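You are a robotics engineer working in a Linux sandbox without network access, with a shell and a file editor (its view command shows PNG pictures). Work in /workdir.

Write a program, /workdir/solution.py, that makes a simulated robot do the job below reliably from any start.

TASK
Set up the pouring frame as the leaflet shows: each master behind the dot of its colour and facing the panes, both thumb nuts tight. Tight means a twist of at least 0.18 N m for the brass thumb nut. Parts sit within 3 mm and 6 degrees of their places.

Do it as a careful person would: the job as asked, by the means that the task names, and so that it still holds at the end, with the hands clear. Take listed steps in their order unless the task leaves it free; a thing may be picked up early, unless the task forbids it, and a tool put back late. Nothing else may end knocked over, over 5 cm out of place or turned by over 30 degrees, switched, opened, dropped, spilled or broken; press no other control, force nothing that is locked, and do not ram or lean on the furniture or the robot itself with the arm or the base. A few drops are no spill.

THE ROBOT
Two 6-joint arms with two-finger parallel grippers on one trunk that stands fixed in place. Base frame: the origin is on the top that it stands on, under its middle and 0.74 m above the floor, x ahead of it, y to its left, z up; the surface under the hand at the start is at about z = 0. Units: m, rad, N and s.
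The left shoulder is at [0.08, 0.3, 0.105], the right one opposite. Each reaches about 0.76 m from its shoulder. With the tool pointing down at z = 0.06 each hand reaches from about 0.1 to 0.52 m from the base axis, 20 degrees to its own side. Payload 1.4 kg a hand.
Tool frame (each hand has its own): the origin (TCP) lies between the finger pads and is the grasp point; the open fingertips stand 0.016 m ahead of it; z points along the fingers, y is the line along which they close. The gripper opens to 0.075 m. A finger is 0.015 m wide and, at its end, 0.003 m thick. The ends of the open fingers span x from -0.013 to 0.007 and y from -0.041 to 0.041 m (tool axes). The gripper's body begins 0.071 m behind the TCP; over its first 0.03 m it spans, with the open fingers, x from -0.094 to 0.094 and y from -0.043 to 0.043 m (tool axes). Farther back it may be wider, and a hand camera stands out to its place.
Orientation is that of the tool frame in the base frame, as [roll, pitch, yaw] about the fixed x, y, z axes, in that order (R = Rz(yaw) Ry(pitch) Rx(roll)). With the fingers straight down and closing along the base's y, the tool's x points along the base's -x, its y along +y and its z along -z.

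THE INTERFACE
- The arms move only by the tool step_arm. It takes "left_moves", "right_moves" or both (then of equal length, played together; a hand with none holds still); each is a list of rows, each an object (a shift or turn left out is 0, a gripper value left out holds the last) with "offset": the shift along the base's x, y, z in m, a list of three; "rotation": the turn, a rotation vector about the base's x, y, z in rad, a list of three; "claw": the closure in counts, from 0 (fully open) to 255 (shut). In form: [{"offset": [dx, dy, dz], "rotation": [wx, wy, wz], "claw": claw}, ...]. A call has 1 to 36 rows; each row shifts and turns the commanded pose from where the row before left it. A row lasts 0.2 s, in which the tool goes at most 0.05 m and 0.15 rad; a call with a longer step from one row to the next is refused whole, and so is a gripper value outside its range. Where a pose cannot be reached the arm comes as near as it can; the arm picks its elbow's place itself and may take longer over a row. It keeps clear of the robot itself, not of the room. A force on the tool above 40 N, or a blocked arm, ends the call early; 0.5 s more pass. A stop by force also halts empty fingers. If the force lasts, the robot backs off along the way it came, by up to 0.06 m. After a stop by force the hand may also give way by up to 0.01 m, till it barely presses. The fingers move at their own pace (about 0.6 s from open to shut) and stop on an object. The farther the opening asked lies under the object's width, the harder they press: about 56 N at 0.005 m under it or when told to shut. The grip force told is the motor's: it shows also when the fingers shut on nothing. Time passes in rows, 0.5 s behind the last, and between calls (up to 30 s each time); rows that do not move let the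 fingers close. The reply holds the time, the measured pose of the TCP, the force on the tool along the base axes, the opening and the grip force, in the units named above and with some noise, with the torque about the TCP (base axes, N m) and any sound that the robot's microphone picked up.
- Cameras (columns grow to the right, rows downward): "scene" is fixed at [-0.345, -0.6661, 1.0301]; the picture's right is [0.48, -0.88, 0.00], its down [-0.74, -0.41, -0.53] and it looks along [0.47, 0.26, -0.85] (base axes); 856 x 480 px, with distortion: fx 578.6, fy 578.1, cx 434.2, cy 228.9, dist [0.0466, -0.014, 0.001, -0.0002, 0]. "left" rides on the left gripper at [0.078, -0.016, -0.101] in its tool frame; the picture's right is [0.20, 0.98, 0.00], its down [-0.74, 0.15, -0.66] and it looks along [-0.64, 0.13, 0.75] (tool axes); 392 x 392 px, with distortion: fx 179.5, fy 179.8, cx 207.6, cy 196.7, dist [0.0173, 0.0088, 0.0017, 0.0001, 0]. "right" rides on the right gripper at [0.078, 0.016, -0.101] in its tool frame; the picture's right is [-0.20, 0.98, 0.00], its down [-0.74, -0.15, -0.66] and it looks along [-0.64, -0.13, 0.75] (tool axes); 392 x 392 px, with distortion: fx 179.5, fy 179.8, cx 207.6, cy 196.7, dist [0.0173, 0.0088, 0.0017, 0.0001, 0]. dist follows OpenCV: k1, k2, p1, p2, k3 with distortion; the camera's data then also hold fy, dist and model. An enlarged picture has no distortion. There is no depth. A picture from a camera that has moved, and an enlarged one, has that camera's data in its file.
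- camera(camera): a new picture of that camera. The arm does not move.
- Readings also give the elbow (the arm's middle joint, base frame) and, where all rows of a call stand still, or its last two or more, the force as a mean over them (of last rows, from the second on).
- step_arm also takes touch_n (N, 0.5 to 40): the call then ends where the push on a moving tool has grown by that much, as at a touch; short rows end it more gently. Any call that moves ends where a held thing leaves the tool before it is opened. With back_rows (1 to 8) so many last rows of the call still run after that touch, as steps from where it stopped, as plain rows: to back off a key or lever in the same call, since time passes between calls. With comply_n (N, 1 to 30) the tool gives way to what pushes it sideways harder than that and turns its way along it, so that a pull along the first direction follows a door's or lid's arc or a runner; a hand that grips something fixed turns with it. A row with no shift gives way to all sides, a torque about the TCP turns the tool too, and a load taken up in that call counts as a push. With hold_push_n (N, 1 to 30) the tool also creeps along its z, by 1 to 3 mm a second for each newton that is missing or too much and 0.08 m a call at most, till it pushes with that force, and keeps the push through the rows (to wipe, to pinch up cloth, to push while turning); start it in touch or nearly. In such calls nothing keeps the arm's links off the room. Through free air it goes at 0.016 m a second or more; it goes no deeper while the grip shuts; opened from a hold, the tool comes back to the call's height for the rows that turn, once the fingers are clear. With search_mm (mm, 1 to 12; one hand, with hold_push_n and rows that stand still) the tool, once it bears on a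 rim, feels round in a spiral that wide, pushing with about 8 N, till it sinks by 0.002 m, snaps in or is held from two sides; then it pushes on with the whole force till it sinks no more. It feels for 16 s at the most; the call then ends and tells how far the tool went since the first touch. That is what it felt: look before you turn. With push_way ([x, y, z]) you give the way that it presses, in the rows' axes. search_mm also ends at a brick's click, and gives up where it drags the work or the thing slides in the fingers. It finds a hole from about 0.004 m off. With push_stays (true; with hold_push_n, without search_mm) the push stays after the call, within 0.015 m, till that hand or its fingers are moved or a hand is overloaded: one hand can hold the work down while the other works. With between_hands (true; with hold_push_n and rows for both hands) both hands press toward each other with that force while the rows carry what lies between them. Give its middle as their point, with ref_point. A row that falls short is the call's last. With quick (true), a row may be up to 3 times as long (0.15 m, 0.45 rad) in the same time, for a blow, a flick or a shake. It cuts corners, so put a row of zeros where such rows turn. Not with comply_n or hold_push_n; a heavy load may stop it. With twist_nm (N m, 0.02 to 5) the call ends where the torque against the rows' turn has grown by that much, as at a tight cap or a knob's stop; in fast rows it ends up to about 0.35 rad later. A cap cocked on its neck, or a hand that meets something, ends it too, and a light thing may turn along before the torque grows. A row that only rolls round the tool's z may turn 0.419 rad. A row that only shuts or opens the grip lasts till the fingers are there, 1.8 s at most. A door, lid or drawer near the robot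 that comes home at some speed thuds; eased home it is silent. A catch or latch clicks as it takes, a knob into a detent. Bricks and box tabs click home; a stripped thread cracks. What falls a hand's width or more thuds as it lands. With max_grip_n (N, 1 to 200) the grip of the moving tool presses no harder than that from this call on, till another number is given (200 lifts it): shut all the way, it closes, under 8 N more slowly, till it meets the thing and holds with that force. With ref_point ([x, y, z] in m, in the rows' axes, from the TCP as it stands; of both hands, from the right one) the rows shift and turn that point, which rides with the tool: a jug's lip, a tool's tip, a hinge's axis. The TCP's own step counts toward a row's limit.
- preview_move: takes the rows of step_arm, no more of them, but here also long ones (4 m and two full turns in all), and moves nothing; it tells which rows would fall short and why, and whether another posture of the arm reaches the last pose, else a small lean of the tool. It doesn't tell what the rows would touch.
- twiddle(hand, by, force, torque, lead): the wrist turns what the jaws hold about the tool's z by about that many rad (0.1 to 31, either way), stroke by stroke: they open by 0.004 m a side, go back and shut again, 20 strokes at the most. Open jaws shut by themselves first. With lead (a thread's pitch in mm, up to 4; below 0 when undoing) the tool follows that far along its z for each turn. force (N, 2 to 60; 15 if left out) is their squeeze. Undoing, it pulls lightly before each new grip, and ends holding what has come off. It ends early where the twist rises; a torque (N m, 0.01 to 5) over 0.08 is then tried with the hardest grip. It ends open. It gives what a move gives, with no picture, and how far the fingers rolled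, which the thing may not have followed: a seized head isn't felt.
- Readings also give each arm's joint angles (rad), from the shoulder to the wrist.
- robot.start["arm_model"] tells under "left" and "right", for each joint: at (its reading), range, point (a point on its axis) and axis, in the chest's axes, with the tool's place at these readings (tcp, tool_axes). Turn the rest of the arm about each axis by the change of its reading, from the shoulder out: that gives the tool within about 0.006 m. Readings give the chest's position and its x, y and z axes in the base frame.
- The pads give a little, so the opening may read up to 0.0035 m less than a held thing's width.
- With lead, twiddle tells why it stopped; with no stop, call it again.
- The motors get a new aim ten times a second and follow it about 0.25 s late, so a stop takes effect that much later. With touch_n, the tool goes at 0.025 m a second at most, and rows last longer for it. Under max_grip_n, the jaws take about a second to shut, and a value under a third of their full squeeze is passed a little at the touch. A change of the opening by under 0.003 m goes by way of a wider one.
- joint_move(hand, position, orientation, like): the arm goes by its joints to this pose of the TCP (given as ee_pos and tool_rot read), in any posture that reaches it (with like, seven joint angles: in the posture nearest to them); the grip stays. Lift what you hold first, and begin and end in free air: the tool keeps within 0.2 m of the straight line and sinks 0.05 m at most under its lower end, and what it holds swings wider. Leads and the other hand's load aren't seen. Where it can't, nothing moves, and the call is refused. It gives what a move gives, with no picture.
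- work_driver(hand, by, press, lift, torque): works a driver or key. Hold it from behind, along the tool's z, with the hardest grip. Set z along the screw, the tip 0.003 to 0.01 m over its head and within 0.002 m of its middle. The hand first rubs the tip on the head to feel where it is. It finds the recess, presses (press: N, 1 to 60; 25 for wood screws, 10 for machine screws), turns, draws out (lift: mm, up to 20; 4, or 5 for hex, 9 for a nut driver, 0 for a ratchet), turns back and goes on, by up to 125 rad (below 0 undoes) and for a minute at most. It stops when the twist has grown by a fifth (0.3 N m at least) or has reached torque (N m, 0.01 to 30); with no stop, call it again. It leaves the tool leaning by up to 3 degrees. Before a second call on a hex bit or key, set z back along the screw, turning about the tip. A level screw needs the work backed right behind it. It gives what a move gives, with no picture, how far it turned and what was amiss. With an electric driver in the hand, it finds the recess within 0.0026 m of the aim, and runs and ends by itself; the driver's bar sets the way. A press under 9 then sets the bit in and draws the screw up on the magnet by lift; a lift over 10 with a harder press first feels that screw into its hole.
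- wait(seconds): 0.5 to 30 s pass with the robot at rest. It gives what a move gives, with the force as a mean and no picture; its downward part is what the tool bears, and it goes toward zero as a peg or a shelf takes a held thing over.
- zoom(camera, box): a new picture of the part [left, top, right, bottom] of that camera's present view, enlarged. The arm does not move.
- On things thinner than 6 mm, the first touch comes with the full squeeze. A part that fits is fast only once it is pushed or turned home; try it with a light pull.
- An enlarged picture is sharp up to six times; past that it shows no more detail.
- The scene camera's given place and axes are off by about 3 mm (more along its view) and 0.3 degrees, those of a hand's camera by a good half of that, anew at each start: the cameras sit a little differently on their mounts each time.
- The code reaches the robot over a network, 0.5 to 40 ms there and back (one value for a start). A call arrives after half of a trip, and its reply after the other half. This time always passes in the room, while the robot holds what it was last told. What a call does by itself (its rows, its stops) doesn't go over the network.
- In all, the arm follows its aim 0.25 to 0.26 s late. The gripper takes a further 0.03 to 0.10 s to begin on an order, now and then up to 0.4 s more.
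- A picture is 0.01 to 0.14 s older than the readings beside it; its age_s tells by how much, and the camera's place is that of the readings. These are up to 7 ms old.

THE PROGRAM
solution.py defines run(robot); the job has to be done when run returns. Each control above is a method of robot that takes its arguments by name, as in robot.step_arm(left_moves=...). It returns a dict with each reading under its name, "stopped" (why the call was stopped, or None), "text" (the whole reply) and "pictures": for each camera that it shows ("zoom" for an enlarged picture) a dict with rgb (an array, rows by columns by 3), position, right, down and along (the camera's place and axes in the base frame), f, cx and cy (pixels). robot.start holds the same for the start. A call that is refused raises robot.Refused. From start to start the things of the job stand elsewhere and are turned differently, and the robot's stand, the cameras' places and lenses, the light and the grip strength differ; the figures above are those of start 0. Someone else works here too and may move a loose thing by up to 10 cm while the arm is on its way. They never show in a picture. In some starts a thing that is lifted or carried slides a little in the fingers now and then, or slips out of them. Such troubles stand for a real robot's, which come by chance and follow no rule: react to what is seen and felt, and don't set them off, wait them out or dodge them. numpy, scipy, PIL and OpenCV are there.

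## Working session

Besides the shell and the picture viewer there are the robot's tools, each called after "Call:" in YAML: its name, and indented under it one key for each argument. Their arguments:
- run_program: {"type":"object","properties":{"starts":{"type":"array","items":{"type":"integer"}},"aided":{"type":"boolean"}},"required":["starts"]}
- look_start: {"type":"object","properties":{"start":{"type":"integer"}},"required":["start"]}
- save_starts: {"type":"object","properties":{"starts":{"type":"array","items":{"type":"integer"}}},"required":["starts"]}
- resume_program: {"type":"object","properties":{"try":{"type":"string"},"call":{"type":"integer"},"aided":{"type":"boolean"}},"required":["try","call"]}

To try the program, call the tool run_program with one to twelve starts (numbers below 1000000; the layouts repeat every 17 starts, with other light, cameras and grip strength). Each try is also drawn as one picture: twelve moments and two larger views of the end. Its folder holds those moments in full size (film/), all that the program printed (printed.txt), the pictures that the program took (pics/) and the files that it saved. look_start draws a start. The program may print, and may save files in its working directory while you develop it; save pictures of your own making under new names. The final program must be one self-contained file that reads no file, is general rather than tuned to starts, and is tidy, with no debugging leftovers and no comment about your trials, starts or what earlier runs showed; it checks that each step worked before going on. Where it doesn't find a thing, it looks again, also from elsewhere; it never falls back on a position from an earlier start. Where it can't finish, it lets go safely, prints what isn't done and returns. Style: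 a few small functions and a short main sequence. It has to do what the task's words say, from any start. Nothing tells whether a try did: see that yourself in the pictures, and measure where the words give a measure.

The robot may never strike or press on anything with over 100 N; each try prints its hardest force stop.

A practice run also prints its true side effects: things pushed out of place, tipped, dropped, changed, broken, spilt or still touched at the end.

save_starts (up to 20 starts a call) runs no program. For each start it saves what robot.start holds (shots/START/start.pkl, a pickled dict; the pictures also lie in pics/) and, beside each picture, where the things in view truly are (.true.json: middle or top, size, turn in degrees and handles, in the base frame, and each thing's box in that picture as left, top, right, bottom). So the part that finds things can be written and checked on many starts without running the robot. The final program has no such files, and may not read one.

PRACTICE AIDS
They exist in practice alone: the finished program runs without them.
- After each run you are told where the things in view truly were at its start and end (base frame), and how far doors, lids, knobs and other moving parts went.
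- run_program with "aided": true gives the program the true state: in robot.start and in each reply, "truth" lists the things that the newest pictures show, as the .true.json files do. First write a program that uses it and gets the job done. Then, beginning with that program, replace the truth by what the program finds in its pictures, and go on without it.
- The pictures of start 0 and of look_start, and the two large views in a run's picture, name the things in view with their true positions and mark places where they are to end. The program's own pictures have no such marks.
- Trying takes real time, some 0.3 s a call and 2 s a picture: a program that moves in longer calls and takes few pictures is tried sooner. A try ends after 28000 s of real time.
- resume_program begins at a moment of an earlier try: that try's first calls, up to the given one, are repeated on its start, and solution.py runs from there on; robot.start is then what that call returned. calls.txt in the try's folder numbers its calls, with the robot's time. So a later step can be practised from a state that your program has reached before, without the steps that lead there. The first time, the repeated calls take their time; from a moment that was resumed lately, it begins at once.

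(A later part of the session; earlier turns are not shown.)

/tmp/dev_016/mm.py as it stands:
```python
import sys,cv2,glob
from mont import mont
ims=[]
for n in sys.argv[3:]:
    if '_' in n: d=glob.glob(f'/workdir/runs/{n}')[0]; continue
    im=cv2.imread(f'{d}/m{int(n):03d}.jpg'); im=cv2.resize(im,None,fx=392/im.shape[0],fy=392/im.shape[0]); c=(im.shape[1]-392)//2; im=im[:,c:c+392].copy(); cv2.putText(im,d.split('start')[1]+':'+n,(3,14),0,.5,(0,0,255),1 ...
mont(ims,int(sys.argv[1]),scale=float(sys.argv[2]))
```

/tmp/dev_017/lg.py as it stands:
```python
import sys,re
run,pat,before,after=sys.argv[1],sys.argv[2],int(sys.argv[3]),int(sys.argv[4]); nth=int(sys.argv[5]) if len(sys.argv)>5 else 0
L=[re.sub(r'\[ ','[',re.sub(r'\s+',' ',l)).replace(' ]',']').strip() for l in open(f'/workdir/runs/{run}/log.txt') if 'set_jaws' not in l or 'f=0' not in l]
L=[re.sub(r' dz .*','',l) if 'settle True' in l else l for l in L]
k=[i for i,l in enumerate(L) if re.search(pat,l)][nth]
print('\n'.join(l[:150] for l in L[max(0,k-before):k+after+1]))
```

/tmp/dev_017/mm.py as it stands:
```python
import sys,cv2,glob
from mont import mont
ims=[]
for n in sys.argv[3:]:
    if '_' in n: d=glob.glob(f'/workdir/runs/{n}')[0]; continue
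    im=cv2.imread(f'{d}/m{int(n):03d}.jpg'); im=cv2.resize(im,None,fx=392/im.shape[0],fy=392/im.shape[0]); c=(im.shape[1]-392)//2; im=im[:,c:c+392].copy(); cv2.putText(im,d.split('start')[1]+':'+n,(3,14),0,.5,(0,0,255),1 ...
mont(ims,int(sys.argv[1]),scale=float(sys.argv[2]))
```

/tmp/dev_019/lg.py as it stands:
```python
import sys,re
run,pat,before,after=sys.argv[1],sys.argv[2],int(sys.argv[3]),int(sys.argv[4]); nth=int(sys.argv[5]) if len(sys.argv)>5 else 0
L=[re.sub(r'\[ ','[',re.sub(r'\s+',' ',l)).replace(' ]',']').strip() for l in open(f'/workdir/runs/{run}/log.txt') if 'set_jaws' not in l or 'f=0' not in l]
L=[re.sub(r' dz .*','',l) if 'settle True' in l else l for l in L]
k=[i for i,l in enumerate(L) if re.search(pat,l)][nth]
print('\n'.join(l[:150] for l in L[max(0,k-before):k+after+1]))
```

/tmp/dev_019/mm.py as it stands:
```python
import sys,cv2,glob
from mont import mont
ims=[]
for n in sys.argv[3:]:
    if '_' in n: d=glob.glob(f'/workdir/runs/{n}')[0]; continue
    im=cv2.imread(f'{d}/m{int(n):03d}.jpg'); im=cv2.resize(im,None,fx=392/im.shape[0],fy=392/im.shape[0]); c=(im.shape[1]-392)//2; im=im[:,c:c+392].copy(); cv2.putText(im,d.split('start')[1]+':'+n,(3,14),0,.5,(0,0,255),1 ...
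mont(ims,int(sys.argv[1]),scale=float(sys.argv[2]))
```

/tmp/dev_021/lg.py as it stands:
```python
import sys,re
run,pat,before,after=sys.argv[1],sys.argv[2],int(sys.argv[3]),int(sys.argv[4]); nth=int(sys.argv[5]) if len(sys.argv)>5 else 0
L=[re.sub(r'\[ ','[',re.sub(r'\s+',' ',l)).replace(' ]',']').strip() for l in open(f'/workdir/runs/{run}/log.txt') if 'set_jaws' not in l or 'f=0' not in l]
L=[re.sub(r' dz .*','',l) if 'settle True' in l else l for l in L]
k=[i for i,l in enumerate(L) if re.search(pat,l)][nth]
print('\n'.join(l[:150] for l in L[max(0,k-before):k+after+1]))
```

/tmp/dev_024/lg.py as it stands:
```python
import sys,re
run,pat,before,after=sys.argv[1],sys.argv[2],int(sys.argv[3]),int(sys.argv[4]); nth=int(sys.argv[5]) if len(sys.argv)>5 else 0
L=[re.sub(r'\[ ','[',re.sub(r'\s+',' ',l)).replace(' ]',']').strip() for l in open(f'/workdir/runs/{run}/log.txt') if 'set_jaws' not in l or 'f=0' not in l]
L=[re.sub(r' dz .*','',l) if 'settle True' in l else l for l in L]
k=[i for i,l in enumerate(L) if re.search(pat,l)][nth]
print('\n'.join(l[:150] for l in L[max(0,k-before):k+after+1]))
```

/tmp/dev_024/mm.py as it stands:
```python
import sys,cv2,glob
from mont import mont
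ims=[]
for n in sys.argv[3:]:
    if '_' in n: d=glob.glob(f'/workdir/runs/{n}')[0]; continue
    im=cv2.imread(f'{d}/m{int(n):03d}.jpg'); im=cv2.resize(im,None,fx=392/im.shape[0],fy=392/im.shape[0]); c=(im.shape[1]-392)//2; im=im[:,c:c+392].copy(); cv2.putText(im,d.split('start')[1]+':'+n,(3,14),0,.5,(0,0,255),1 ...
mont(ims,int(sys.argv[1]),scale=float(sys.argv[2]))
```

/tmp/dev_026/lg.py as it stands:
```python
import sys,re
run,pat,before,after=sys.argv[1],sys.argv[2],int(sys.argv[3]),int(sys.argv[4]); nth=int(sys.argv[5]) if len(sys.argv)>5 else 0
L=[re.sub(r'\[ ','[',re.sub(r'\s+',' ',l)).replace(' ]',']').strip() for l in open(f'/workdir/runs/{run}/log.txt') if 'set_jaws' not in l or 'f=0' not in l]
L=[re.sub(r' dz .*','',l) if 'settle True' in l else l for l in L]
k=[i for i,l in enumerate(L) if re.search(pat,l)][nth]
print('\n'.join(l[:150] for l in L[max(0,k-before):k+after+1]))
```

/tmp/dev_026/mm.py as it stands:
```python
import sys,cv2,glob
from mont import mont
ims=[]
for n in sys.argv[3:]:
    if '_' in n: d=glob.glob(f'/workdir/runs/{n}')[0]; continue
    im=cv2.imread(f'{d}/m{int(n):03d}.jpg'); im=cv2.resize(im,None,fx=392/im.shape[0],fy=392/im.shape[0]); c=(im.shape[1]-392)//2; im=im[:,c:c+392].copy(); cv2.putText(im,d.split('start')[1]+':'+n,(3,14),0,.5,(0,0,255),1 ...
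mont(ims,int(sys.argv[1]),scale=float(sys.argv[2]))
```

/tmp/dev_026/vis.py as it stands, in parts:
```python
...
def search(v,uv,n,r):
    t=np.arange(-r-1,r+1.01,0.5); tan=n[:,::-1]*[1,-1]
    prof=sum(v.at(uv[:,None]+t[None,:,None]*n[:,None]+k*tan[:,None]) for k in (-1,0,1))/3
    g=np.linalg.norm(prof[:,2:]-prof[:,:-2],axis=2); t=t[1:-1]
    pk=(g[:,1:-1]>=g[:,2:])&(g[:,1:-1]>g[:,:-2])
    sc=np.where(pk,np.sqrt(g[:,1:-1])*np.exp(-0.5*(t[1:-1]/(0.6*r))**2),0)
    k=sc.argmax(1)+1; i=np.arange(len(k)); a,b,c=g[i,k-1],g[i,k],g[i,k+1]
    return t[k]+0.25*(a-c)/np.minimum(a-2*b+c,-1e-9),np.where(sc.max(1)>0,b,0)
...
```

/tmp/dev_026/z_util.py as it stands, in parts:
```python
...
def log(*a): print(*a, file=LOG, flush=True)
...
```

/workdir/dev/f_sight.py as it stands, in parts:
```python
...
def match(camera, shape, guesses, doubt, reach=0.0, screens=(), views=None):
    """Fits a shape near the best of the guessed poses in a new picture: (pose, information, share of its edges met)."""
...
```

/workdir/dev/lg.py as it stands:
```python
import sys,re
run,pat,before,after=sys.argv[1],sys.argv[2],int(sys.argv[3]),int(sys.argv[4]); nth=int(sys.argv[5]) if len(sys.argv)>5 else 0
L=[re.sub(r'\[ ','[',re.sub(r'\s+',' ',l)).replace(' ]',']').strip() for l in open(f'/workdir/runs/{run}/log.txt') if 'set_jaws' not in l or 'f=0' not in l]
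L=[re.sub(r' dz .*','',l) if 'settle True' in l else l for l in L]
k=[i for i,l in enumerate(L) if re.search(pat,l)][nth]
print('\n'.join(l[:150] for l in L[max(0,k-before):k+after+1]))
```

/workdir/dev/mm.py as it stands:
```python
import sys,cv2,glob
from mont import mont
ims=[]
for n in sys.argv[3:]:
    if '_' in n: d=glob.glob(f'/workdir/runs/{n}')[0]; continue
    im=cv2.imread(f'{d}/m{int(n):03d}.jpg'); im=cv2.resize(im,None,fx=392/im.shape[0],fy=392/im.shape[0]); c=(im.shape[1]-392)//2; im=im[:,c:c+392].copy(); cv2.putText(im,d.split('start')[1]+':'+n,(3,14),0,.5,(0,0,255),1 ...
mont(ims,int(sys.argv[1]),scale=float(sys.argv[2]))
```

```bash
cd /workdir; grep -h "confirm \(gold\|silver\|copper\|teal\)" runs/027_start{4,6,10,13,14,2}/log.txt runs/026_*/log.txt | python3 -c "
import sys,re,collections
D=collections.defaultdict(list)
for l in sys.stdin:
    m=re.search(r' tilt (\d+) span.* mytilt ([\d.]+)',l)
    if m: D[int(m[1])].append(float(m[2]))
for k in sorted(D): print(k,len(D[k]),sorted(D[k]) if k else sorted(D[k])[-40:])
"; python3 dev/lg.py 027_start6 'TROUBLE the silver is not' 42 2
```

```text
0 134 [1.3, 1.3, 1.3, 1.3, 1.3, 1.4, 1.4, 1.4, 1.4, 1.4, 1.5, 1.5, 1.5, 1.6, 1.6, 1.7, 1.8, 1.8, 1.8, 1.8, 1.8, 1.8, 1.8, 1.9, 1.9, 1.9, 1.9, 1.9, 1.9, 1.9, 2.0, 2.1, 2.2, 2.4, 2.5, 2.5, 2.6, 3.1, 3.3, 3.4]
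1 4 [0.4, 1.1, 2.4, 3.5]
2 8 [1.8, 1.9, 1.9, 1.9, 2.0, 2.3, 2.3, 2.7]
3 17 [1.6, 1.7, 2.2, 2.2, 2.3, 2.6, 2.7, 2.8, 2.8, 3.1, 3.1, 3.1, 3.3, 3.6, 3.8, 3.8, 4.0]
4 20 [0.8, 1.1, 1.7, 1.9, 1.9, 2.6, 2.6, 2.8, 3.1, 3.6, 3.6, 4.0, 4.2, 4.2, 4.4, 4.8, 5.0, 5.2, 5.3, 5.5]
5 16 [2.4, 2.9, 3.1, 3.2, 3.3, 3.4, 4.0, 4.2, 4.4, 4.7, 4.8, 5.0, 5.0, 5.2, 5.4, 5.4]
6 13 [2.4, 3.7, 4.0, 4.4, 4.6, 4.7, 5.0, 5.4, 5.4, 5.9, 5.9, 6.0, 6.2]
90 1 [90.0]
VARIANT 3
settle True t=1441 miss [-0.1 0. 0.1 0.3 -0.1 -0.3]
LEANS copper stone master 0 t 1444.2
#333 left FRAME met 0.86 [0.1 -0. -0. -0.6 -0.4 0.3] at [301. 100. 18.]
#334 left copper met 0.67 [-0. -0.7 0.1 -0.1 -0.1 -0.2] at [305. 74. 55.]
confirm copper true-believed [0.02 -0.91 0.68] tilt 0 span 47/47.1 at [-0. -25. 45.] mytilt 0.7
== silver [0.29 0.17 0.02] left lean 0 w 11 at [0. 0. 32.] t 1447.4
#335 left FRAME met 0.83 [0.3 0.1 0. -0.7 0.8 -0.1] at [300. 101. 17.]
settle True t=1456 miss [0.1 0.2 0.2 -0.5 -0.7 0.2]
#336 left FRAME met 0.81 [-0.1 -0.1 0. 0.7 -0.5 -0.2] at [301. 100. 17.]
settle True t=1461 miss [0.2 0.2 0.1 -0.1 0.2 -0.7]
settle True t=1464 miss [0. 0.1 0.1 0.1 -0.5 -0.5]
set_jaws 0.0 -> 9.3 f=55
#337 left silver met 0.62 [-0.6 -0.5 -0. 0.2 -0.8 0.5] at [296. 172. 146.]
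#338 left silver met 0.77 [-0.9 -0.8 0. 0.6 -2.1 2.7] at [296. 173. 148.]
locate_load silver true-believed [-0.98 -1.18 -0.66] tilt 5 span 43/41.7 at [1. 74. 139.]
put_in frame [0. 75. 22.]
#339 left FRAME met 0.84 [0.1 -0.2 -0.1 0.1 0.1 0.8] at [301. 100. 18.]
#340 left silver met 0.61 [-0.2 -0.5 -0.1 0.2 -0.4 0.9] at [296. 173. 152.]
#341 left silver met 0.39 [-16.5 -1.4 0.2 2.1 -12.5 -9.7] at [294. 177. 141.]
locate_load silver true-believed [-1.05 0.07 -0.21] tilt 1 span 42/41.3 at [1. 74. 144.]
settle True t=1477 miss [-0.1 0.2 -0.1 -0.2 0.5 0.1]
#342 left FRAME met 0.86 [0. -0.1 -0.1 -0.1 0.3 0.4] at [301. 100. 18.]
#343 left silver met 0.56 [0.1 0.3 0. -0.5 0.1 1.] at [296. 174. 69.]
#344 left silver met 0.85 [11.1 0.3 -0. -0.5 5.6 1.8] at [296. 174. 69.]
locate_load silver true-believed [-1.37 2.79 -0.64] tilt 0 span 42/41.8 at [0. 73. 62.]
settle True t=1481 miss [0. 0.2 -0.1 -0.5 -0.3 -0.]
push lag [-0.45 2.83 1.76] on frame [-0.43 77.95 27.1]
push lag [-1.31 3.55 2.62] on frame [-1.41 78.77 20.87]
push lag [-1.51 3.55 2.31] on frame [-1.62 78.86 20.52]
VARIANT 0
TRUTH silver signet master [0.3, 0.153, 0.025] 106 9.0
#345 left FRAME met 0.85 [-0.4 0.2 0. -0.5 0.3 0.7] at [301. 101. 18.]
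#346 left silver met 0.51 [-3.5 9.5 2.1 0.4 0.2 0.1] at [290. 172. 50.]
#347 left FRAME met 0.87 [-0.5 -0.4 -0.1 0.7 -0.3 -0.4] at [302. 100. 17.]
#348 left silver met 0.33 [-1.8 7.8 -2.6 0.3 0.1 0.] at [292. 173. 49.]
#349 left FRAME met 0.85 [-0.3 -0.6 -0.1 1.3 -1.4 -0.7] at [302. 99. 17.]
#350 left silver met 0.23 [2.2 5.1 1. 0.2 -0.1 0.] at [293. 174. 49.]
#351 left FRAME met 0.82 [-0.3 0.1 0.2 -0.1 -0.1 -2.1] at [301. 100. 15.]
#352 left silver met 0.33 [3.8 1.6 -1.6 0.1 -0.2 -0.1] at [294. 176. 48.]
#353 left FRAME met 0.91 [0. -0.1 -0.1 0.7 -0.2 0.1] at [302. 100. 18.]
#354 left silver met 0.17 [-0.5 0. 0. -0. 0. 0.] at [296. 174. 50.]
!! TROUBLE the silver is not where it was put in confirm t 1526.5
!! LEAN TEST the silver is not where it was put
== copper [0.31 0.07 0.02] left lean 8 w 22 at [0. 0. 28.] t 1528.3
```

```bash
cd /workdir; cat dev/f_sight.py
```

```text
# ---------------------------------------------------------------- looking

SURE, LIKELY, SEEN = 0.8, 0.68, 0.55


class Thing:
    """Its seat is its last measured pose on its holder (a thing, an arm, or None for the table), its anchor the
    seat that it should have, met how well it matched when it was found, and near where it was lost from view."""

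    def __init__(self, name, shape):
        self.name, self.shape, self.met = name, shape, 0.0
        self.holder = self.seat = self.anchor = self.near = None

    @property
    def known(self):
        return self.seat is not None and (self.holder is None or self.holder.known)

    @property
    def sure(self):
        return self.holder.sure if self.holder else self.met >= SURE

    @property
    def fallen(self):
        return self.holder is None and bool(tilt_of(self.anchor) > (3 if self.shape is PLATE else 20) * DEG)

    @property
    def ground(self):
        return np.eye(4) if self.holder is None else self.holder.pose

    @property
    def pose(self):
        return self.ground @ self.seat

    def put(self, seat, holder=None):
        self.holder, self.seat, self.anchor = holder, seat, seat

    def seen_at(self, T):
        self.seat = inv(self.ground) @ T

    def mistrust(self):
        self.near, self.met = act(self.pose, self.shape.middle) * (1, 1, 0), 0.0

    def lose(self):
        self.mistrust()
        self.put(None)


class Part(Thing):
    """home: its place on a board, if it has one; haunts: the places into which it may have slid when it is lost;
    rescued: whether it lay on its side when it was last picked."""

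    def __init__(self, name):
        super().__init__(name, KINDS[name].shape)
        self.kind, self.home, self.haunts, self.slack = KINDS[name], None, [], None
        self.rescued = self.tight = False

    @property
    def approaches(self):
        return self.kind.turns if self.fallen else self.kind.approaches

    @property
    def grips(self):
        return self.kind.rescues if self.fallen else self.kind.grips

    def turns_for(self, place):
        askew = self.rescued if isinstance(self.holder, Arm) else self.fallen
        return self.kind.drops if askew and place.holder else self.kind.turns

    def stands_true(self):
        """Whether it was seen upright and right down in its place, and facing the right way."""
        miss = offset(self.anchor, self.seat)
        return norm(miss[:2]) < 3.5 * DEG and (self.kind.round or abs(miss[2]) < 4 * DEG) and miss[5] < 1.7 * MM

    def lodge(self, seat, board):
        self.home = Place(board, seat, 11 * MM)
        self.put(seat, board)


class Place(Thing):
    """A seat for a part; sink is how far the part goes in there."""

    def __init__(self, holder, seat, sink):
        super().__init__("place", None)
        self.put(seat, holder)
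        self.sink = sink


def seen_from(A, B, doubt):
    """A covariance of the pose A as one of the pose B, where both are one body."""
    J = adjoint(inv(B) @ A)
    return J @ doubt @ J.T


def lying_doubt(shape, T, degrees, millimetres):
    """Covariance of a pose on the table, from the doubts in its heading and in the place of its middle."""
    return seen_from(shift(*act(T, shape.middle)), T, spread((0.5, 0.5, degrees), (millimetres, millimetres, 1.2)))


def loose_doubt(shape, degrees, millimetres):
    """Covariance of a pose that may be off in any way."""
    return seen_from(shift(*shape.middle), np.eye(4), spread(degrees, millimetres))


def match(camera, shape, guesses, doubt, reach=0.0, screens=(), views=None):
    """Fits a shape near the best of the guessed poses in a new picture: (pose, information, share of its edges met)."""
    eye = camera.eye
    views = [v for v in views or [camera.view(act(guesses[0], shape.points), reach + 4 * MM)] if v]
    if not views:
        return guesses[0], np.zeros((6, 6)), 0.0
    for view in views:
        view.screens = [(s, inv(eye) @ T, 1 * MM) for s, T in camera.screens() + list(screens)
                        if view.overlaps(act(inv(eye) @ T, s.points))]
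    starts = [inv(eye) @ guess for guess in guesses]
    trials = [slide_into_place(views[0], shape, starts, reach, doubt)] if reach else zip(starts, starts)
    fits = [fit_edges(views, shape, C, expected, doubt) for expected, C in trials]
    if reach and 0.4 < fits[0][2] < 0.9:
        C = slide_into_place(views[0], shape, [fits[0][0]], 0.7 * reach, doubt)[1]
        fits.append(fit_edges(views, shape, C, trials[0][0], doubt))
    C, info, met = max(fits, key=lambda fit: fit[2])
    return eye @ C, info, met


def find_mount(arm, views):
    """Finds how the camera sits on the hand from the outline of the open fingers."""
    C, doubt = inv(MOUNTS[arm.name]), seen_from(MOUNTS[arm.name], np.eye(4), spread(0.15, 1.7))
    slid = slide_into_place(views[0], OPEN_FINGERS, [C], 5 * MM, doubt)[1]
    C, _, met = fit_edges(views, OPEN_FINGERS, slid, C, doubt)
    if met > 0.5:
        arm.mount = inv(C)


def is_sighted(room, arm, thing, again=False):
    """Measures the frame or a board from this hand. As they lie flat and stay put, that also teaches the arm its errors."""
    astray = spread((0, 0, 0.15), (1, 1, 0)) if thing is room.frame else spread((0, 0, 1.5), (7, 7, 0))
    guess, doubt = thing.anchor, seen_from(arm.pose, thing.anchor, arm.doubt) + astray
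    if again:
        guess, doubt = thing.pose, seen_from(arm.pose, thing.pose, spread(0.25, 1.2))
    sizes = np.sqrt(np.diag(doubt))
    swings = np.array((0,) if sizes[2] < DEG else (0, -0.75, 0.75, -1.5, 1.5)) * sizes[2] / DEG
    T, info, met = match(arm, thing.shape.joined(room.riders(thing)), swung(guess, guess[:3, 3], UP, swings),
                         doubt, 2.5 * sizes[3:].max(), room.screens(thing))
    if met > SEEN:
        C = inv(arm.eye) @ T
        tool = thing.anchor @ inv(C) @ inv(arm.mount)
        arm.truth.learn(arm.q, tool, seen_from(thing.anchor, tool, inv(info + inv(spread(20, 100))) + astray))
        thing.seen_at(arm.eye @ C)
    if met > SURE and thing is not room.frame:
        thing.anchor, thing.met = level(thing.pose), met
    return met > SEEN


def sight(room, arm, thing):
    if not is_sighted(room, arm, thing):
        thing.mistrust()
        raise Trouble("the %s is not where it was seen" % thing.name)


def sight_nearby(room, arm, point):
    for thing in room.slabs_under(point, 0.03):
        if not isinstance(thing, Part):
            is_sighted(room, arm, thing)


def slid_to(A, B, middle):
    """The pose nearest to B that a part reaches from A without tilting or rising."""
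    heading = turn_vector(B[:3, :3] @ A[:3, :3].T)[2]
    return flat(*act(B, middle)[:2], heading) @ shift(*-act(A, middle)[:2]) @ A


def is_seen(room, arm, part, reach):
    """Measures a part where it should be; False where it is not seen there."""
    if part.holder and not is_sighted(room, arm, part.holder):
        return False
    guess, doubt = part.ground @ part.anchor, part.kind.play
    if part.holder:
        reach = 4 * MM * (part.name in MASTERS)
    else:
        doubt = lying_doubt(part.shape, guess, 6 if part.fallen else 3, reach / MM)
    if part.fallen:
        sight_nearby(room, arm, act(guess, part.shape.middle))
    T, _, met = match(arm, part.shape, [guess, part.pose] if part.rescued else [guess], doubt, reach, room.screens(part))
    if met < (SURE if part.fallen and part.kind.round else SEEN):
        return False
    part.seen_at(T)
    if part.fallen:
        part.put(slid_to(guess, T, part.shape.middle))
    elif part.holder is None:
        part.anchor = level(T, guess[2, 3])
    return True


def locate(room, arm, part, again):
    """Measures a part that is to be picked. On a board, the board tells its place and the grip tells if it is there."""
    if part.holder:
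        if not (again and is_sighted(room, arm, part.holder, again)):
            sight(room, arm, part.holder)
        part.seat = part.anchor
    elif not is_seen(room, arm, part, (5 if again or part.fallen else 20) * MM):
        part.lose()
        raise Trouble("the %s is not where it was seen" % part.name)


def locate_load(room, arm):
    """Measures how the part sits between the fingers; where it fits poorly, searches for how it has slid."""
    part = arm.load
    guess, pinch, screens = arm.pose @ part.anchor, arm.pose @ PINCH, room.screens(part)
    views = [arm.view(act(guess, part.shape.points), 8 * MM)]
    T, _, met = match(arm, part.shape, [guess], seen_from(pinch, guess, part.slack), 0, screens, views)
    if 0 < met < 0.75 and part.shape is not PANE:
        doubt = seen_from(pinch, guess, spread((0.7, 6, 0.5), (5, 0.4, 5)) + part.slack)
        swings = swung(guess, pinch[:3, 3], pinch[:3, 1], (0, -4, 4, -8, 8, -13, 13))
        slid, _, better = match(arm, part.shape, swings, doubt, 10 * MM, screens, views)
        if better > max(met + 0.12, SURE):
            T, met, part.anchor = slid, better, inv(arm.pose) @ slid
    if met > 0.45:
        part.seen_at(T)


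def in_plane(pinch, A, B):
    """The slide between the pads that comes nearest to taking a part from the pose A to the pose B."""
    return nudge(PINCH, offset(pinch, B @ inv(A) @ pinch) * (0, 1, 0, 1, 0, 1)) @ inv(PINCH)


def height_error(room, arm, part):
    """How far a part on the frame is seen above where it should be."""
    guess = part.ground @ part.anchor
    T, _, met = match(arm, part.shape, [guess], spread(1, (0.5, 0.5, 3)), 6 * MM, room.screens(part))
    return (T - guess)[2, 3] if met > 0.5 else np.inf
```

```bash
cd /workdir; cat > dev/sl3.py <<'E'
import sys,re,glob
for f in sorted(glob.glob('runs/02[2-7]_*/log.txt')):
    L=[re.sub(r'\[ ','[',re.sub(r'\s+',' ',l)).replace(' ]',']').strip() for l in open(f)]
    for i,l in enumerate(L):
        if l.startswith('locate_load') and i>2:
            a=re.match(r'#(\d+) \w+ (\w+) met ([\d.]+) (\[.*?\])',L[i-2]); b=re.match(r'#(\d+) \w+ (\w+) met ([\d.]+) (\[.*?\])',L[i-1])
            if a and b and a[2]==b[2] and float(b[3])>max(float(a[3])+.12,.8):
                print(f[5:-8],b[1],a[2],a[3],b[3],b[4],re.search(r'\[.*?\] tilt \d+',l)[0])
E
python3 dev/sl3.py; python3 dev/mm.py 3 1.0 027_start6 338 343 344
```

```text
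022_start60 64 FORMER 0.40 0.98 [-0.1 0.8 -0. 2.5 0.2 -0.] [-1.15 1.59 -0.36] tilt 0
023_start1 190 FORMER 0.41 1.00 [-0.4 0.3 0. 2.2 0.1 -0.] [-2.37 -0.58 -0.75] tilt 2
023_start1 228 FORMER 0.40 0.84 [0.4 3.3 -0.1 -2.8 -0.4 -0.6] [-1.28 0.01 -2.32] tilt 5
023_start10 1994 FORMER 0.40 0.98 [2.9 -1.5 -0. 1. 0.7 -1.6] [0.8 0.05 0.06] tilt 16
023_start11 127 FORMER 0.31 0.95 [-0.1 -0.4 0. 1.8 0. -0.4] [5.66 1.35 -0.34] tilt 1
023_start4 73 FORMER 0.47 0.89 [-0.1 1.9 0. -2. 0. 0.4] [-0.14 1.25 -1.25] tilt 0
023_start4 79 FORMER 0.49 0.95 [0.6 -0.2 -0.1 1.4 0. 0.6] [-0.06 0.49 -1.13] tilt 1
023_start60 82 FORMER 0.37 0.92 [-0.1 -0.2 -0. 1.2 -0. 0.4] [-4.14 1.9 0.73] tilt 1
023_start60 208 PLATE 0.64 1.00 [-0.4 -0.3 -0. 0.2 -0.2 -6.6] [0.37 0.67 -0.43] tilt 2
023_start63 82 FORMER 0.44 0.94 [0. -0.1 0. 0.9 0.1 0.8] [-0.96 -0.35 0.08] tilt 1
023_start65 148 silver 0.53 0.82 [-0.4 -0.7 -0.2 0.3 1.3 -2.1] [-0.08 1.68 2.67] tilt 0
023_start65 170 gold 0.69 0.85 [-2.6 -0. 0. 0.1 -3.1 1.7] [-3.28 -1.23 -1.24] tilt 1
023_start65 207 teal 0.73 0.88 [1.1 0.1 0. -0.1 1.5 0.3] [-1.68 0.26 0.59] tilt 1
023_start68 130 FORMER 0.32 0.88 [-0.8 -0.3 0.2 2.2 0.5 -0.3] [-2.99 0.19 2.] tilt 9
023_start7 177 FORMER 0.35 0.97 [0.1 -0.3 0.1 1.9 0.1 -1.1] [-0.66 0.96 -1.87] tilt 89
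024_start11 383 teal 0.69 0.84 [0.2 0.2 0.1 -0.1 0.8 0.9] [0.3 -1.21 0.92] tilt 1
024_start3 1364 DIVIDER 0.67 0.88 [0.1 0.6 1.4 -0.3 -0.5 -0.8] [-0.4 0.47 1.49] tilt 90
024_start5 179 gold 0.68 0.90 [0.4 0.8 -0. -1.1 0.4 1.8] [1.45 -0.85 -0.44] tilt 1
024_start5 328 DIVIDER 0.68 0.82 [0.5 1.3 1.7 -3.9 0.7 0.4] [0.02 0.45 2.11] tilt 103
024_start8 154 FORMER 0.46 0.91 [-0. 2.4 0. -0.9 -0.1 3.] [0.23 -1.44 -1.3] tilt 1
024_start9 990 copper 0.54 0.81 [1.4 0.5 -0.2 -0.3 1.1 1.5] [-1.06 1.64 3.97] tilt 86
026_start72 102 gold 0.72 0.87 [1.9 -0.5 -0. 0.4 0. 1.8] [-0.06 0.06 -0.03] tilt 2
026_start72 141 DIVIDER 0.61 0.88 [1.5 0. 0.2 0.5 -1.2 5.4] [0.07 3.74 -3.26] tilt 0
026_start72 156 DIVIDER 0.68 0.88 [2. 0.3 -0.4 -0.3 -3.4 0.5] [3.79 1.06 -4.2] tilt 1
026_start74 89 FORMER 0.42 0.88 [-0.3 0.1 0. 1.2 0.1 -0.1] [-1.38 0.46 -1.56] tilt 1
026_start76 81 FORMER 0.34 0.92 [-0.1 -0.5 0. 1.2 0. 0.9] [0.68 -0.85 -1.34] tilt 1
026_start76 112 silver 0.73 0.86 [7.5 0.6 0.1 -0.6 4.1 0.9] [-1.5 2.81 -0.61] tilt 1
026_start76 119 silver 0.53 0.84 [-8.8 -0.8 0.1 0.7 -5.8 1.9] [0.04 -1.07 -1.03] tilt 9
026_start76 129 gold 0.75 0.91 [2. -0.7 0. 0.6 -1.6 2.7] [0.39 -2.09 -1.01] tilt 1
026_start78 66 FORMER 0.36 0.91 [-0.3 -0.7 0. 1.8 0.1 -0.6] [0.09 -0.42 0.62] tilt 0
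026_start78 97 FORMER 0.34 0.88 [0. -0.1 0. 1.1 -0.1 2.2] [-1.03 -0.85 -2.94] tilt 1
026_start78 109 silver 0.71 0.84 [-1.5 -0.2 -0. 0.2 -1.8 4.1] [0.05 -1.35 -2.18] tilt 0
026_start78 168 teal 0.73 0.95 [0.8 -0.4 -0.2 0.3 -1.7 1.2] [0.23 -1.08 -0.31] tilt 0
026_start79 146 silver 0.65 0.87 [-0.8 -0.3 -0.1 0.3 -0.1 3.2] [-2.31 -1.34 -0.67] tilt 1
026_start79 203 DIVIDER 0.72 0.89 [-0.5 -0.3 -0.2 0.5 -3.1 -2.5] [3.45 0.66 -5.18] tilt 2
026_start79 242 DIVIDER 0.66 0.82 [-2. -0.7 0.1 0.8 -4.6 1.9] [1.22 0.34 -10.31] tilt 1
026_start81 135 FORMER 0.42 0.93 [0. 1. -0. 0.5 0.1 0.7] [-1.07 -0.63 -0.01] tilt 0
026_start82 150 gold 0.71 0.84 [3.3 0.2 0.1 -0. 0.2 0.6] [-1.05 -0.19 -1.1] tilt 1
026_start82 228 DIVIDER 0.62 0.85 [0.9 -0.1 -0.2 0.1 -2.9 -0.1] [2.68 0.08 -3.35] tilt 2
026_start84 110 FORMER 0.52 0.86 [0.8 -0.1 -0.1 0.5 -0.4 1.] [0.17 -1.02 -0.35] tilt 4
026_start84 139 gold 0.75 0.91 [2.2 0.8 0.3 -0.6 -1.3 1.6] [0.15 -0.73 -0.69] tilt 1
027_start10 149 teal 0.68 0.87 [-1.1 -0.4 -0.1 0.1 -0.4 0.9] [-0.57 -0.49 0.07] tilt 0
027_start10 172 silver 0.74 0.90 [5.2 -0.1 0. -0. 1.4 2.8] [0.05 0.38 -2.14] tilt 2
027_start10 217 silver 0.72 0.93 [-0.8 -0.4 -0.2 0. -0.3 -2.4] [0.64 0.37 2.41] tilt 6
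027_start10 243 teal 0.74 0.91 [-8.5 -0.1 -0.3 -0. -4.3 0.7] [-0.5 -2.02 -0.89] tilt 1
027_start10 251 teal 0.69 0.89 [-5.8 0. -0.1 0. -3.6 -0.5] [0.24 -1.96 0.] tilt 10
027_start10 311 teal 0.68 0.89 [-6.4 -0.3 -0.1 0.4 -3.2 3.1] [0.22 -1.95 -0.75] tilt 6
027_start10 314 teal 0.57 0.94 [7. 0.4 0.3 -0.3 4. -0.] [0.52 -1.04 -0.12] tilt 3
027_start11 593 silver 0.57 0.84 [-0.2 -1. 0.2 1.1 -0.4 1.1] [-0.08 -1.92 -1.49] tilt 5
027_start11 659 gold 0.54 0.86 [-1. -5. -0.7 0.7 -0.6 1.] [1.14 -0.32 0.11] tilt 1
027_start13 140 copper 0.53 0.88 [0.8 -0.6 0. 2.2 0.3 1.5] [1.04 1.33 1.96] tilt 2
027_start13 197 gold 0.69 0.87 [-12.6 -2.4 -0.6 1.6 -7.1 0.8] [-0.25 3.24 -0.13] tilt 6
027_start13 200 gold 0.74 0.88 [-10.7 -1.1 -0.2 0.3 -7.3 2.] [-0.13 6.73 -1.69] tilt 10
027_start13 217 gold 0.71 0.93 [5.2 1.8 0.4 -0.9 -0.8 -0.2] [0.42 1.45 -0.98] tilt 22
027_start13 287 silver 0.65 0.92 [-3.4 0.3 -0. -0.2 -2.2 3.1] [0.49 0.12 -2.67] tilt 1
027_start13 360 teal 0.71 1.00 [0.4 -0.2 0. 0.1 1.9 0.8] [-0.65 -0.14 -0.01] tilt 0
027_start13 366 gold 0.52 0.94 [-0.5 0.6 -0.3 0.2 -0.1 1.6] [1.01 0.09 -0.14] tilt 1
027_start13 412 gold 0.71 0.94 [0.2 0.9 0. 0.4 0.2 0.8] [-0.38 0.7 -0.6] tilt 5
027_start14 149 silver 0.66 0.82 [-0.9 -0.6 -0.2 0.6 -1.1 2.5] [-2.22 0.57 -1.73] tilt 1
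027_start14 227 teal 0.65 0.93 [1.3 -0.1 0. 0. 0.3 1.1] [-0.44 -0.53 -0.99] tilt 1
027_start14 264 silver 0.70 0.83 [7.6 -0.2 -0.1 -0.3 4.2 0.8] [0.55 2.54 -0.57] tilt 5
027_start14 269 silver 0.59 0.81 [-5.2 -0.4 0.1 0.8 -4.5 3.6] [0.47 -0.48 -3.62] tilt 4
027_start14 284 teal 0.54 0.94 [3.4 0.1 0.2 0. 2.1 3.5] [-1.09 -0.67 -0.77] tilt 2
027_start14 331 teal 0.69 0.85 [0.6 -0.1 -0. -0. 0.2 0.7] [-0.9 -0.34 -0.72] tilt 1
027_start14 388 teal 0.73 0.91 [1.7 0.2 0.2 -0.1 1.1 0.9] [-0.88 -0.26 0.09] tilt 1
027_start14 398 gold 0.73 0.87 [1.5 0.5 0.1 -0.4 0.5 -0.3] [-0.31 0.34 -0.82] tilt 1
027_start16 105 FORMER 0.45 0.81 [0.6 0.9 -0.1 0.2 -0.6 0.2] [-3.01 0.21 -2.27] tilt 9
027_start16 1930 gold 0.73 0.92 [-0.5 0.3 0.2 1.4 -0.6 0.1] [0.79 -0.89 -2.47] tilt 90
027_start16 1937 gold 0.60 0.81 [-0.2 0.9 -0.2 1.3 0.1 0.5] [-0.63 1.06 -0.54] tilt 90
027_start2 124 gold 0.64 0.93 [1.5 0.3 0.2 -0.1 -1.5 -2.5] [0.07 -0.81 -0.37] tilt 1
027_start2 145 copper 0.70 0.87 [0.2 0.3 -0.3 -0.5 -0.8 1.3] [0.41 1.1 0.] tilt 1
027_start2 169 copper 0.57 0.84 [3. 0.6 0.3 0.9 1.6 -1.6] [-1.28 -0.84 1.26] tilt 3
027_start2 219 copper 0.60 0.81 [3.1 1.3 0.3 0.6 1.8 -1.6] [-2.2 -1.73 2.06] tilt 4
027_start2 229 silver 0.28 0.84 [-7.7 1. -0.1 -1.1 0.8 0.8] [-0.16 0.49 0.33] tilt 5
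027_start2 309 gold 0.74 0.87 [-7. 1.1 0.2 -0.6 -4.2 2.] [-0.14 -1.51 -1.12] tilt 1
027_start4 92 silver 0.57 0.91 [-0.1 -0.2 -0.1 0.3 0.5 2.] [-3.2 -0.58 -1.27] tilt 1
027_start4 131 gold 0.57 0.81 [-0.4 0.3 0. 2.4 -0.2 1.2] [-0.73 -0.01 -1.34] tilt 91
027_start4 220 silver 0.48 0.85 [-4.4 0.2 0. -0.1 -0.9 2.2] [1.12 -0.26 -0.78] tilt 0
027_start4 223 silver 0.70 0.83 [3.4 0.1 -0. -0.5 3.4 -2.5] [0.72 0.75 1.75] tilt 4
027_start4 266 gold 0.72 0.89 [2.4 0.5 0.1 -0.3 0.2 0.5] [0.42 -0.17 0.01] tilt 1
027_start6 95 FORMER 0.66 0.82 [0.6 0.9 -0.1 -1. -0.6 0.6] [-0.41 -1.13 -0.76] tilt 7
027_start6 187 teal 0.71 0.92 [1.4 0.1 0. -0.3 2.3 -0.5] [-0.46 1.83 1.36] tilt 1
027_start6 224 silver 0.68 0.86 [7.9 -0. -0. -0.1 1.6 3.4] [-0.82 -0.38 -2.25] tilt 2
027_start6 344 silver 0.56 0.85 [11.1 0.3 -0. -0.5 5.6 1.8] [-1.37 2.79 -0.64] tilt 0
027_start6 385 gold 0.67 0.84 [3.1 0.6 0.3 -0.4 -0.9 0.9] [-0.02 -1.48 -1.01] tilt 1
027_start8 192 FORMER 0.68 0.91 [0.4 3.2 -0. -2. 0.2 1.8] [-1.77 -0.65 0.38] tilt 9
027_start9 93 FORMER 0.37 0.91 [-0. 3. 0. -0.7 0.2 2.2] [-0.66 0.87 -2.66] tilt 0
027_start9 544 teal 0.66 0.89 [4.1 0.4 0.1 -0.2 -0.5 1.] [-0.75 -0.4 0.57] tilt 3
```

View /workdir/dev/v/a.jpg

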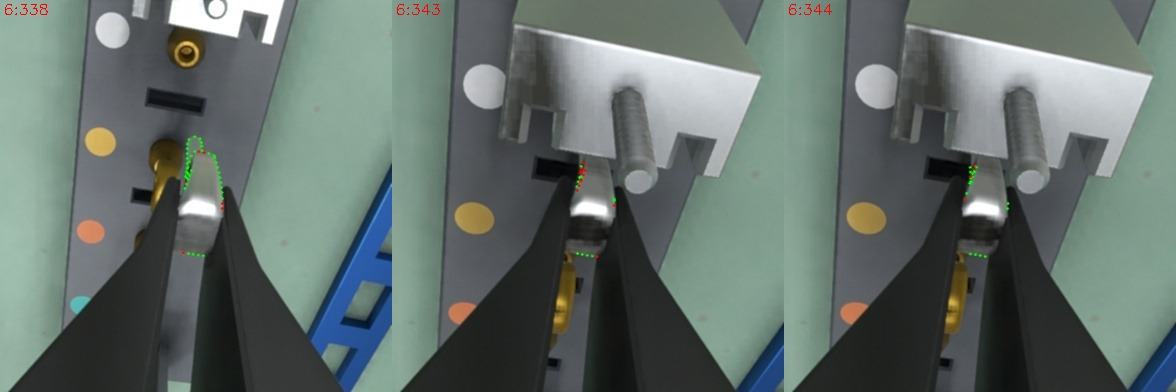

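```bash
cd /workdir; cat dev/mm.py; python3 - <<'E'
import cv2,numpy as np
L=[('026_start76',112),('026_start76',119),('027_start10',243),('027_start10',251),('027_start10',311),('027_start10',314),('027_start13',197),('027_start13',200),('027_start14',264),('027_start14',269),('027_start2',309),('026_start79',242)]
ims=[]
for r,n in L:
    im=cv2.imread(f'runs/{r}/m{n:03d}.jpg'); im=cv2.resize(im,(330,330)); cv2.putText(im,f'{r[9:]}:{n}',(3,15),0,.5,(0,0,255),1); ims.append(im)
cv2.imwrite('dev/v/a.jpg',np.vstack([np.hstack(ims[i:i+4]) for i in range(0,12,4)]))
E
```

```text
import sys,cv2,glob
from mont import mont
ims=[]
for n in sys.argv[3:]:
    if '_' in n: d=glob.glob(f'/workdir/runs/{n}')[0]; continue
    im=cv2.imread(f'{d}/m{int(n):03d}.jpg'); im=cv2.resize(im,None,fx=392/im.shape[0],fy=392/im.shape[0]); c=(im.shape[1]-392)//2; im=im[:,c:c+392].copy(); cv2.putText(im,d.split('start')[1]+':'+n,(3,14),0,.5,(0,0,255),1); ims.append(im)
mont(ims,int(sys.argv[1]),scale=float(sys.argv[2]))
```

View /workdir/dev/v/a.jpg

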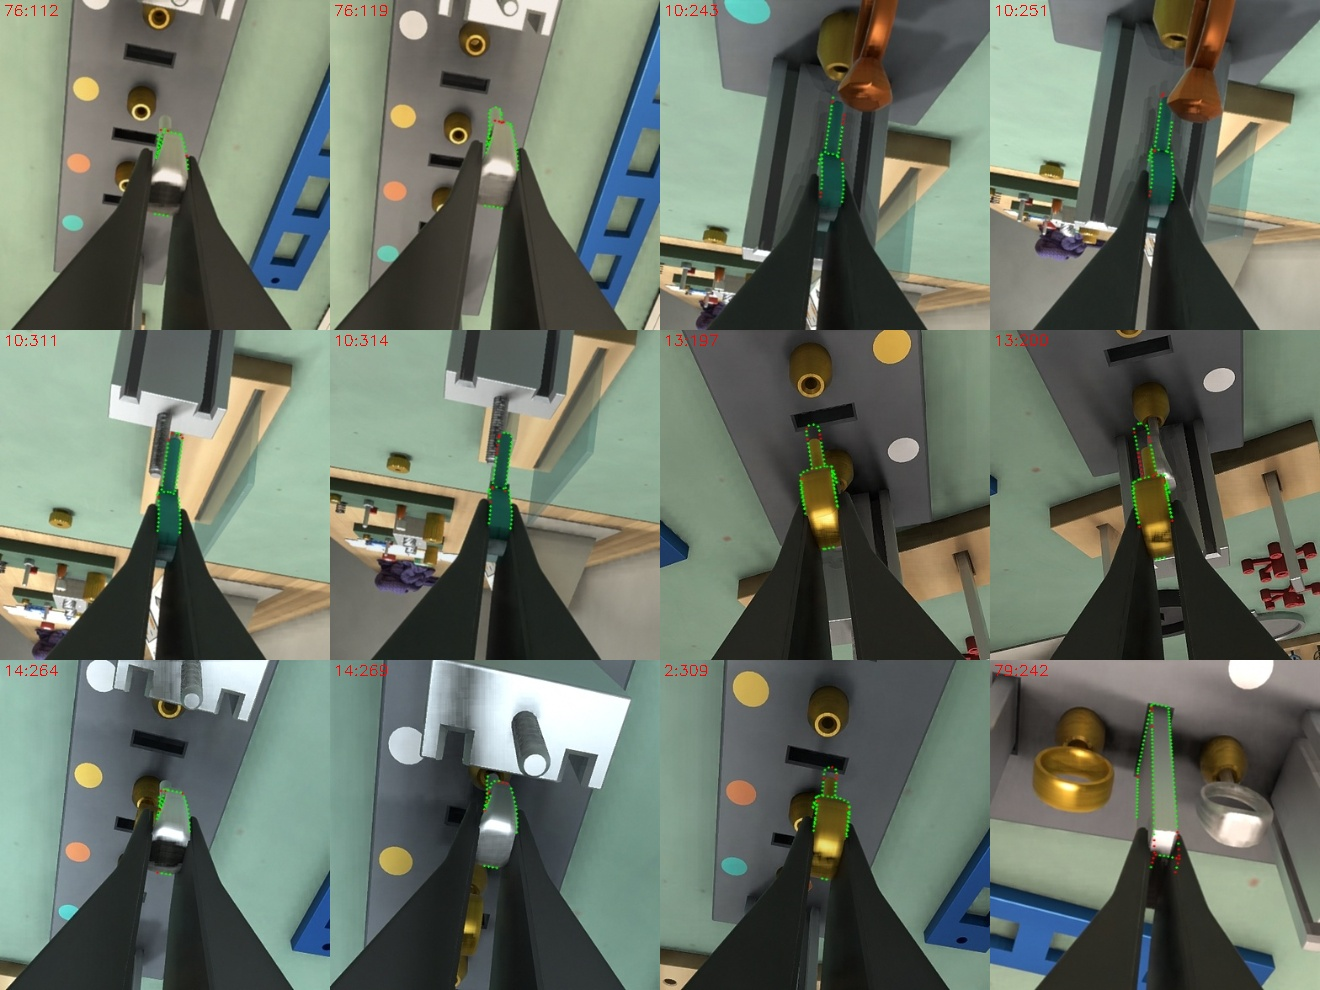

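```bash
cd /workdir; cat dev/b_vision.py; grep -n "def watch_load" -A32 dev/i_find.py
```

```text
# ---------------------------------------------------------------- pictures

class View:
    """An undistorted picture. Poses named C are in its camera's axes."""

    def __init__(self, picture):
        self.rgb, self.f = picture["rgb"], picture["f"]
        self.centre = np.array([picture["cx"], picture["cy"]])
        u, _, v = np.linalg.svd(np.column_stack([picture["right"], picture["down"], picture["along"]]))
        self.T = pose(u @ v, picture["position"])
        self.tone = cv2.GaussianBlur(np.sqrt(self.rgb.astype(np.float32) / 255 + 0.02), (0, 0), 0.8)
        self.screens = []

    def pixels(self, points):
        return self.centre + self.f * points[..., :2] / np.maximum(points[..., 2:], 1e-3)

    def rays(self, uv):
        return np.concatenate([(uv - self.centre) / self.f, np.ones_like(uv[..., :1])], -1)

    def inside(self, uv):
        return ((uv > 3) & (uv < np.array(self.rgb.shape[1::-1]) - 4)).all(-1)

    def overlaps(self, points):
        uv = self.pixels(points)
        return (uv.max(0) > 0).all() and (uv.min(0) < self.rgb.shape[1::-1]).all()

    def read(self, image, uv):
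        uv = uv.astype(np.float32)
        return cv2.remap(image, uv[..., 0], uv[..., 1], cv2.INTER_LINEAR, borderMode=cv2.BORDER_REPLICATE)

    def samples(self, shape, C, step=5):
        """Points along the visible edges of a shape: (points, their pixels, the edges' normals there)."""
        eye = inv(C)[:3, 3]
        E = np.vstack([shape.lines] + [s.seen_edges(eye) for s in shape.solids])
        a, b = act(C, E[:, :3]), act(C, E[:, 3:])
        length = np.minimum(norm(self.pixels(a) - self.pixels(b), axis=1), 2000)
        ends = np.r_[0, np.cumsum(length)]
        t = np.arange(step / 2, ends[-1], step)
        k = np.searchsorted(ends, t, "right") - 1
        along = E[k, 3:] - E[k, :3]
        points = E[k, :3] + ((t - ends[k]) / length[k])[:, None] * along
        keep = self.inside(self.pixels(act(C, points))) & (act(C, points)[:, 2] > 0.02)
        points, along = points[keep], along[keep]
        for other, D, grow in [(shape, C, -0.4 * MM)] + self.screens:
            for block in other.hiders:
                keep = ~block.hides(act(inv(D) @ C, points), inv(D)[:3, 3], grow)
                points, along = points[keep], along[keep]
        uv = self.pixels(act(C, points))
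        d = self.pixels(act(C, points + 1e-3 * along)) - uv
        return points, uv, d[:, ::-1] * [1, -1] / (norm(d, axis=1)[:, None] + 1e-12)

    def nearest_edges(self, uv, normals, reach):
        """How far along each normal the likeliest edge lies, and how strong it is."""
        t = np.arange(-reach - 1, reach + 1.01, 0.5)
        line = uv[:, None] + t[None, :, None] * normals[:, None]
        beside = (normals[:, ::-1] * [1, -1])[:, None]
        profile = sum(self.read(self.tone, line + k * beside) for k in (-1, 0, 1)) / 3
        slope, t = norm(profile[:, 2:] - profile[:, :-2], axis=2), t[2:-2]
        before, here, after = slope[:, :-2], slope[:, 1:-1], slope[:, 2:]
        merit = np.where((here >= after) & (here > before), np.sqrt(here) * np.exp(-0.5 * (t / (0.6 * reach)) ** 2), 0)
        k = np.arange(len(uv)), merit.argmax(1)
        bend = np.minimum(before[k] - 2 * here[k] + after[k], -1e-9)
        found = merit[k] > 0
        return np.where(found, t[k[1]] + 0.25 * (before[k] - after[k]) / bend, 0), here[k] * found


def pixel_rates(view, C, points, directions):
    """How fast each point's pixel moves in its direction as C is nudged."""
    Q = act(C, points)
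    g = np.c_[directions, -(directions * Q[:, :2]).sum(1) / Q[:, 2]] * (view.f / Q[:, 2:]) @ C[:3, :3]
    return np.c_[np.cross(points, g), g]


def slide_into_place(view, shape, starts, reach, doubt):
    """Slides each start pose over the picture by up to reach (m); gives the best start and its likeliest slid pose."""
    reach = reach * view.f / norm(act(starts[0], shape.middle))
    k = max(1.0, reach / 25)
    small = cv2.resize(view.tone, None, fx=1 / k, fy=1 / k, interpolation=cv2.INTER_AREA)
    gx, gy, r = cv2.Sobel(small, -1, 1, 0) / 8, cv2.Sobel(small, -1, 0, 1) / 8, int(reach / k) + 1
    maps = []
    for a in np.arange(8) * np.pi / 8:
        across = norm(gx * np.cos(a) + gy * np.sin(a), axis=2)
        lengthwise = norm(gy * np.cos(a) - gx * np.sin(a), axis=2)
        maps.append(np.pad(cv2.GaussianBlur(np.tanh((across - lengthwise) / 0.02).astype(np.float32), (0, 0), 1), r + 2))
    start, best, most = starts[0], starts[0], -1.0
    for C in starts:
        points, uv, normals = view.samples(shape, C, 3 * k)
        if len(points) < 8:
            continue
        score = np.zeros((2 * r + 1, 2 * r + 1), np.float32)
        sectors = np.round(np.arctan2(normals[:, 1], normals[:, 0]) * 8 / np.pi).astype(int) % 8
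        for (x, y), sector in zip(((uv + 0.5) / k).astype(int) + 2, sectors):
            score += maps[sector][y:y + 2 * r + 1, x:x + 2 * r + 1]
        if score.max() / np.sqrt(len(uv)) > most:
            most = score.max() / np.sqrt(len(uv))
            y, x = np.unravel_index(score.argmax(), score.shape)
            start, best, middle = C, C, points.mean(0)
            goal = view.pixels(act(C, middle)) + k * np.array([x - r, y - r])
            for _ in range(3):
                J = pixel_rates(view, best, np.array([middle, middle]), np.eye(2))
                best = nudge(best, doubt @ J.T @ np.linalg.solve(J @ doubt @ J.T, goal - view.pixels(act(best, middle))))
    return start, best


def fit_edges(views, shape, C, expected, doubt, reaches=(8, 6, 4, 3, 2.5, 2)):
    """Refines C on the edges, given an expected pose and its covariance: (C, information, share of edges met).

    In that share, the edges across a long thing count as much as those along it."""
    prior = inv(doubt)
    for reach in reaches:
        matches = []
        for view in views:
            points, uv, normals = view.samples(shape, C)
            if len(points):
                along, strength = view.nearest_edges(uv, normals, reach)
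                matches.append((view, points, uv + along[:, None] * normals, normals, np.clip(strength / 0.03, 0, 1)))
        if sum(len(m[1]) for m in matches) < 12:
            return C, np.zeros((6, 6)), 0.0
        for _ in range(3):
            info, pull, met = np.zeros((6, 6)), -prior @ offset(expected, C), []
            for view, points, found, normals, trust in matches:
                miss = ((found - view.pixels(act(C, points))) * normals).sum(1)
                J = pixel_rates(view, C, points, normals)
                weight = 0.5 * trust * (trust > 0.25) / (1 + (miss / (0.25 * reach)) ** 2)
                info += J.T @ (J * weight[:, None])
                pull += J.T @ (weight * miss)
                met.append((trust > 0.25) & (np.abs(miss) < 1.0))
            C = nudge(C, np.linalg.solve(info + prior, pull))
    normals = np.vstack([m[3] for m in matches])
    shares = (normals @ np.linalg.eigh(normals.T @ normals)[1]) ** 2 + 0.02
    return C, info, (np.concatenate(met) @ shares / shares.sum(0)).mean()
273:def watch_load(room, arm, thing):
274-    """Measures with the other hand how a part held over the thing has slid, which the holding hand sees poorly."""
275-    sight(room, arm, thing)
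276-    part, other, hand = arm.load, room.other_arm(arm), inv(thing.pose) @ arm.pose
277-    ways, anchor, best = [unit(side * arm.pose[:3, 1] - 0.5 * UP) for side in (1, -1)], part.anchor, 0.65
278-    for q in lookouts(room, other, act(part.pose, part.shape.middle) - 0.04 * UP, ways)[:12:3]:
279-        move(room, other, q)
280-        if is_sighted(room, other, thing):
281-            pinch, guess = thing.pose @ hand @ PINCH, thing.pose @ hand @ anchor
282-            doubt = seen_from(pinch, guess, spread((0.7, 4, 0.4), (4, 0.8, 4)) + part.slack * part.rescued)
283-            swings = [T for step in np.outer((0, -5 * MM, 5 * MM), np.cross(pinch[:3, 1], UP))
284-                      for T in swung(shift(*step) @ guess, pinch[:3, 3], pinch[:3, 1], range(-12, 13, 2))]
285-            T, _, met = match(other, part.shape, swings, doubt, 0, room.screens(part) + arm.screens(),
286-                              [other.view(act(guess, part.shape.points), 20 * MM)])
287-            if met > best:
288-                best = met
289-                part.put(in_plane(pinch, guess, T) @ anchor, arm)
290-        if best > 0.85:
291-            break
292-    park(room, [other])
293-
294-
295-def is_in_a_haunt(room, part):
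296-    """Looks whether a lost part has stayed in, or slid into, a place on its board or on the frame."""
297-    while part.haunts:
298-        place = part.haunts.pop()
299-        if place.holder:
300-            part.put(place.seat, place.holder)
301-            if is_seen_from_above(room, room.nearest_arm(part.pose[:3, 3]), part):
302-                return True
303-            part.put(None)
304-    return False
305-
```

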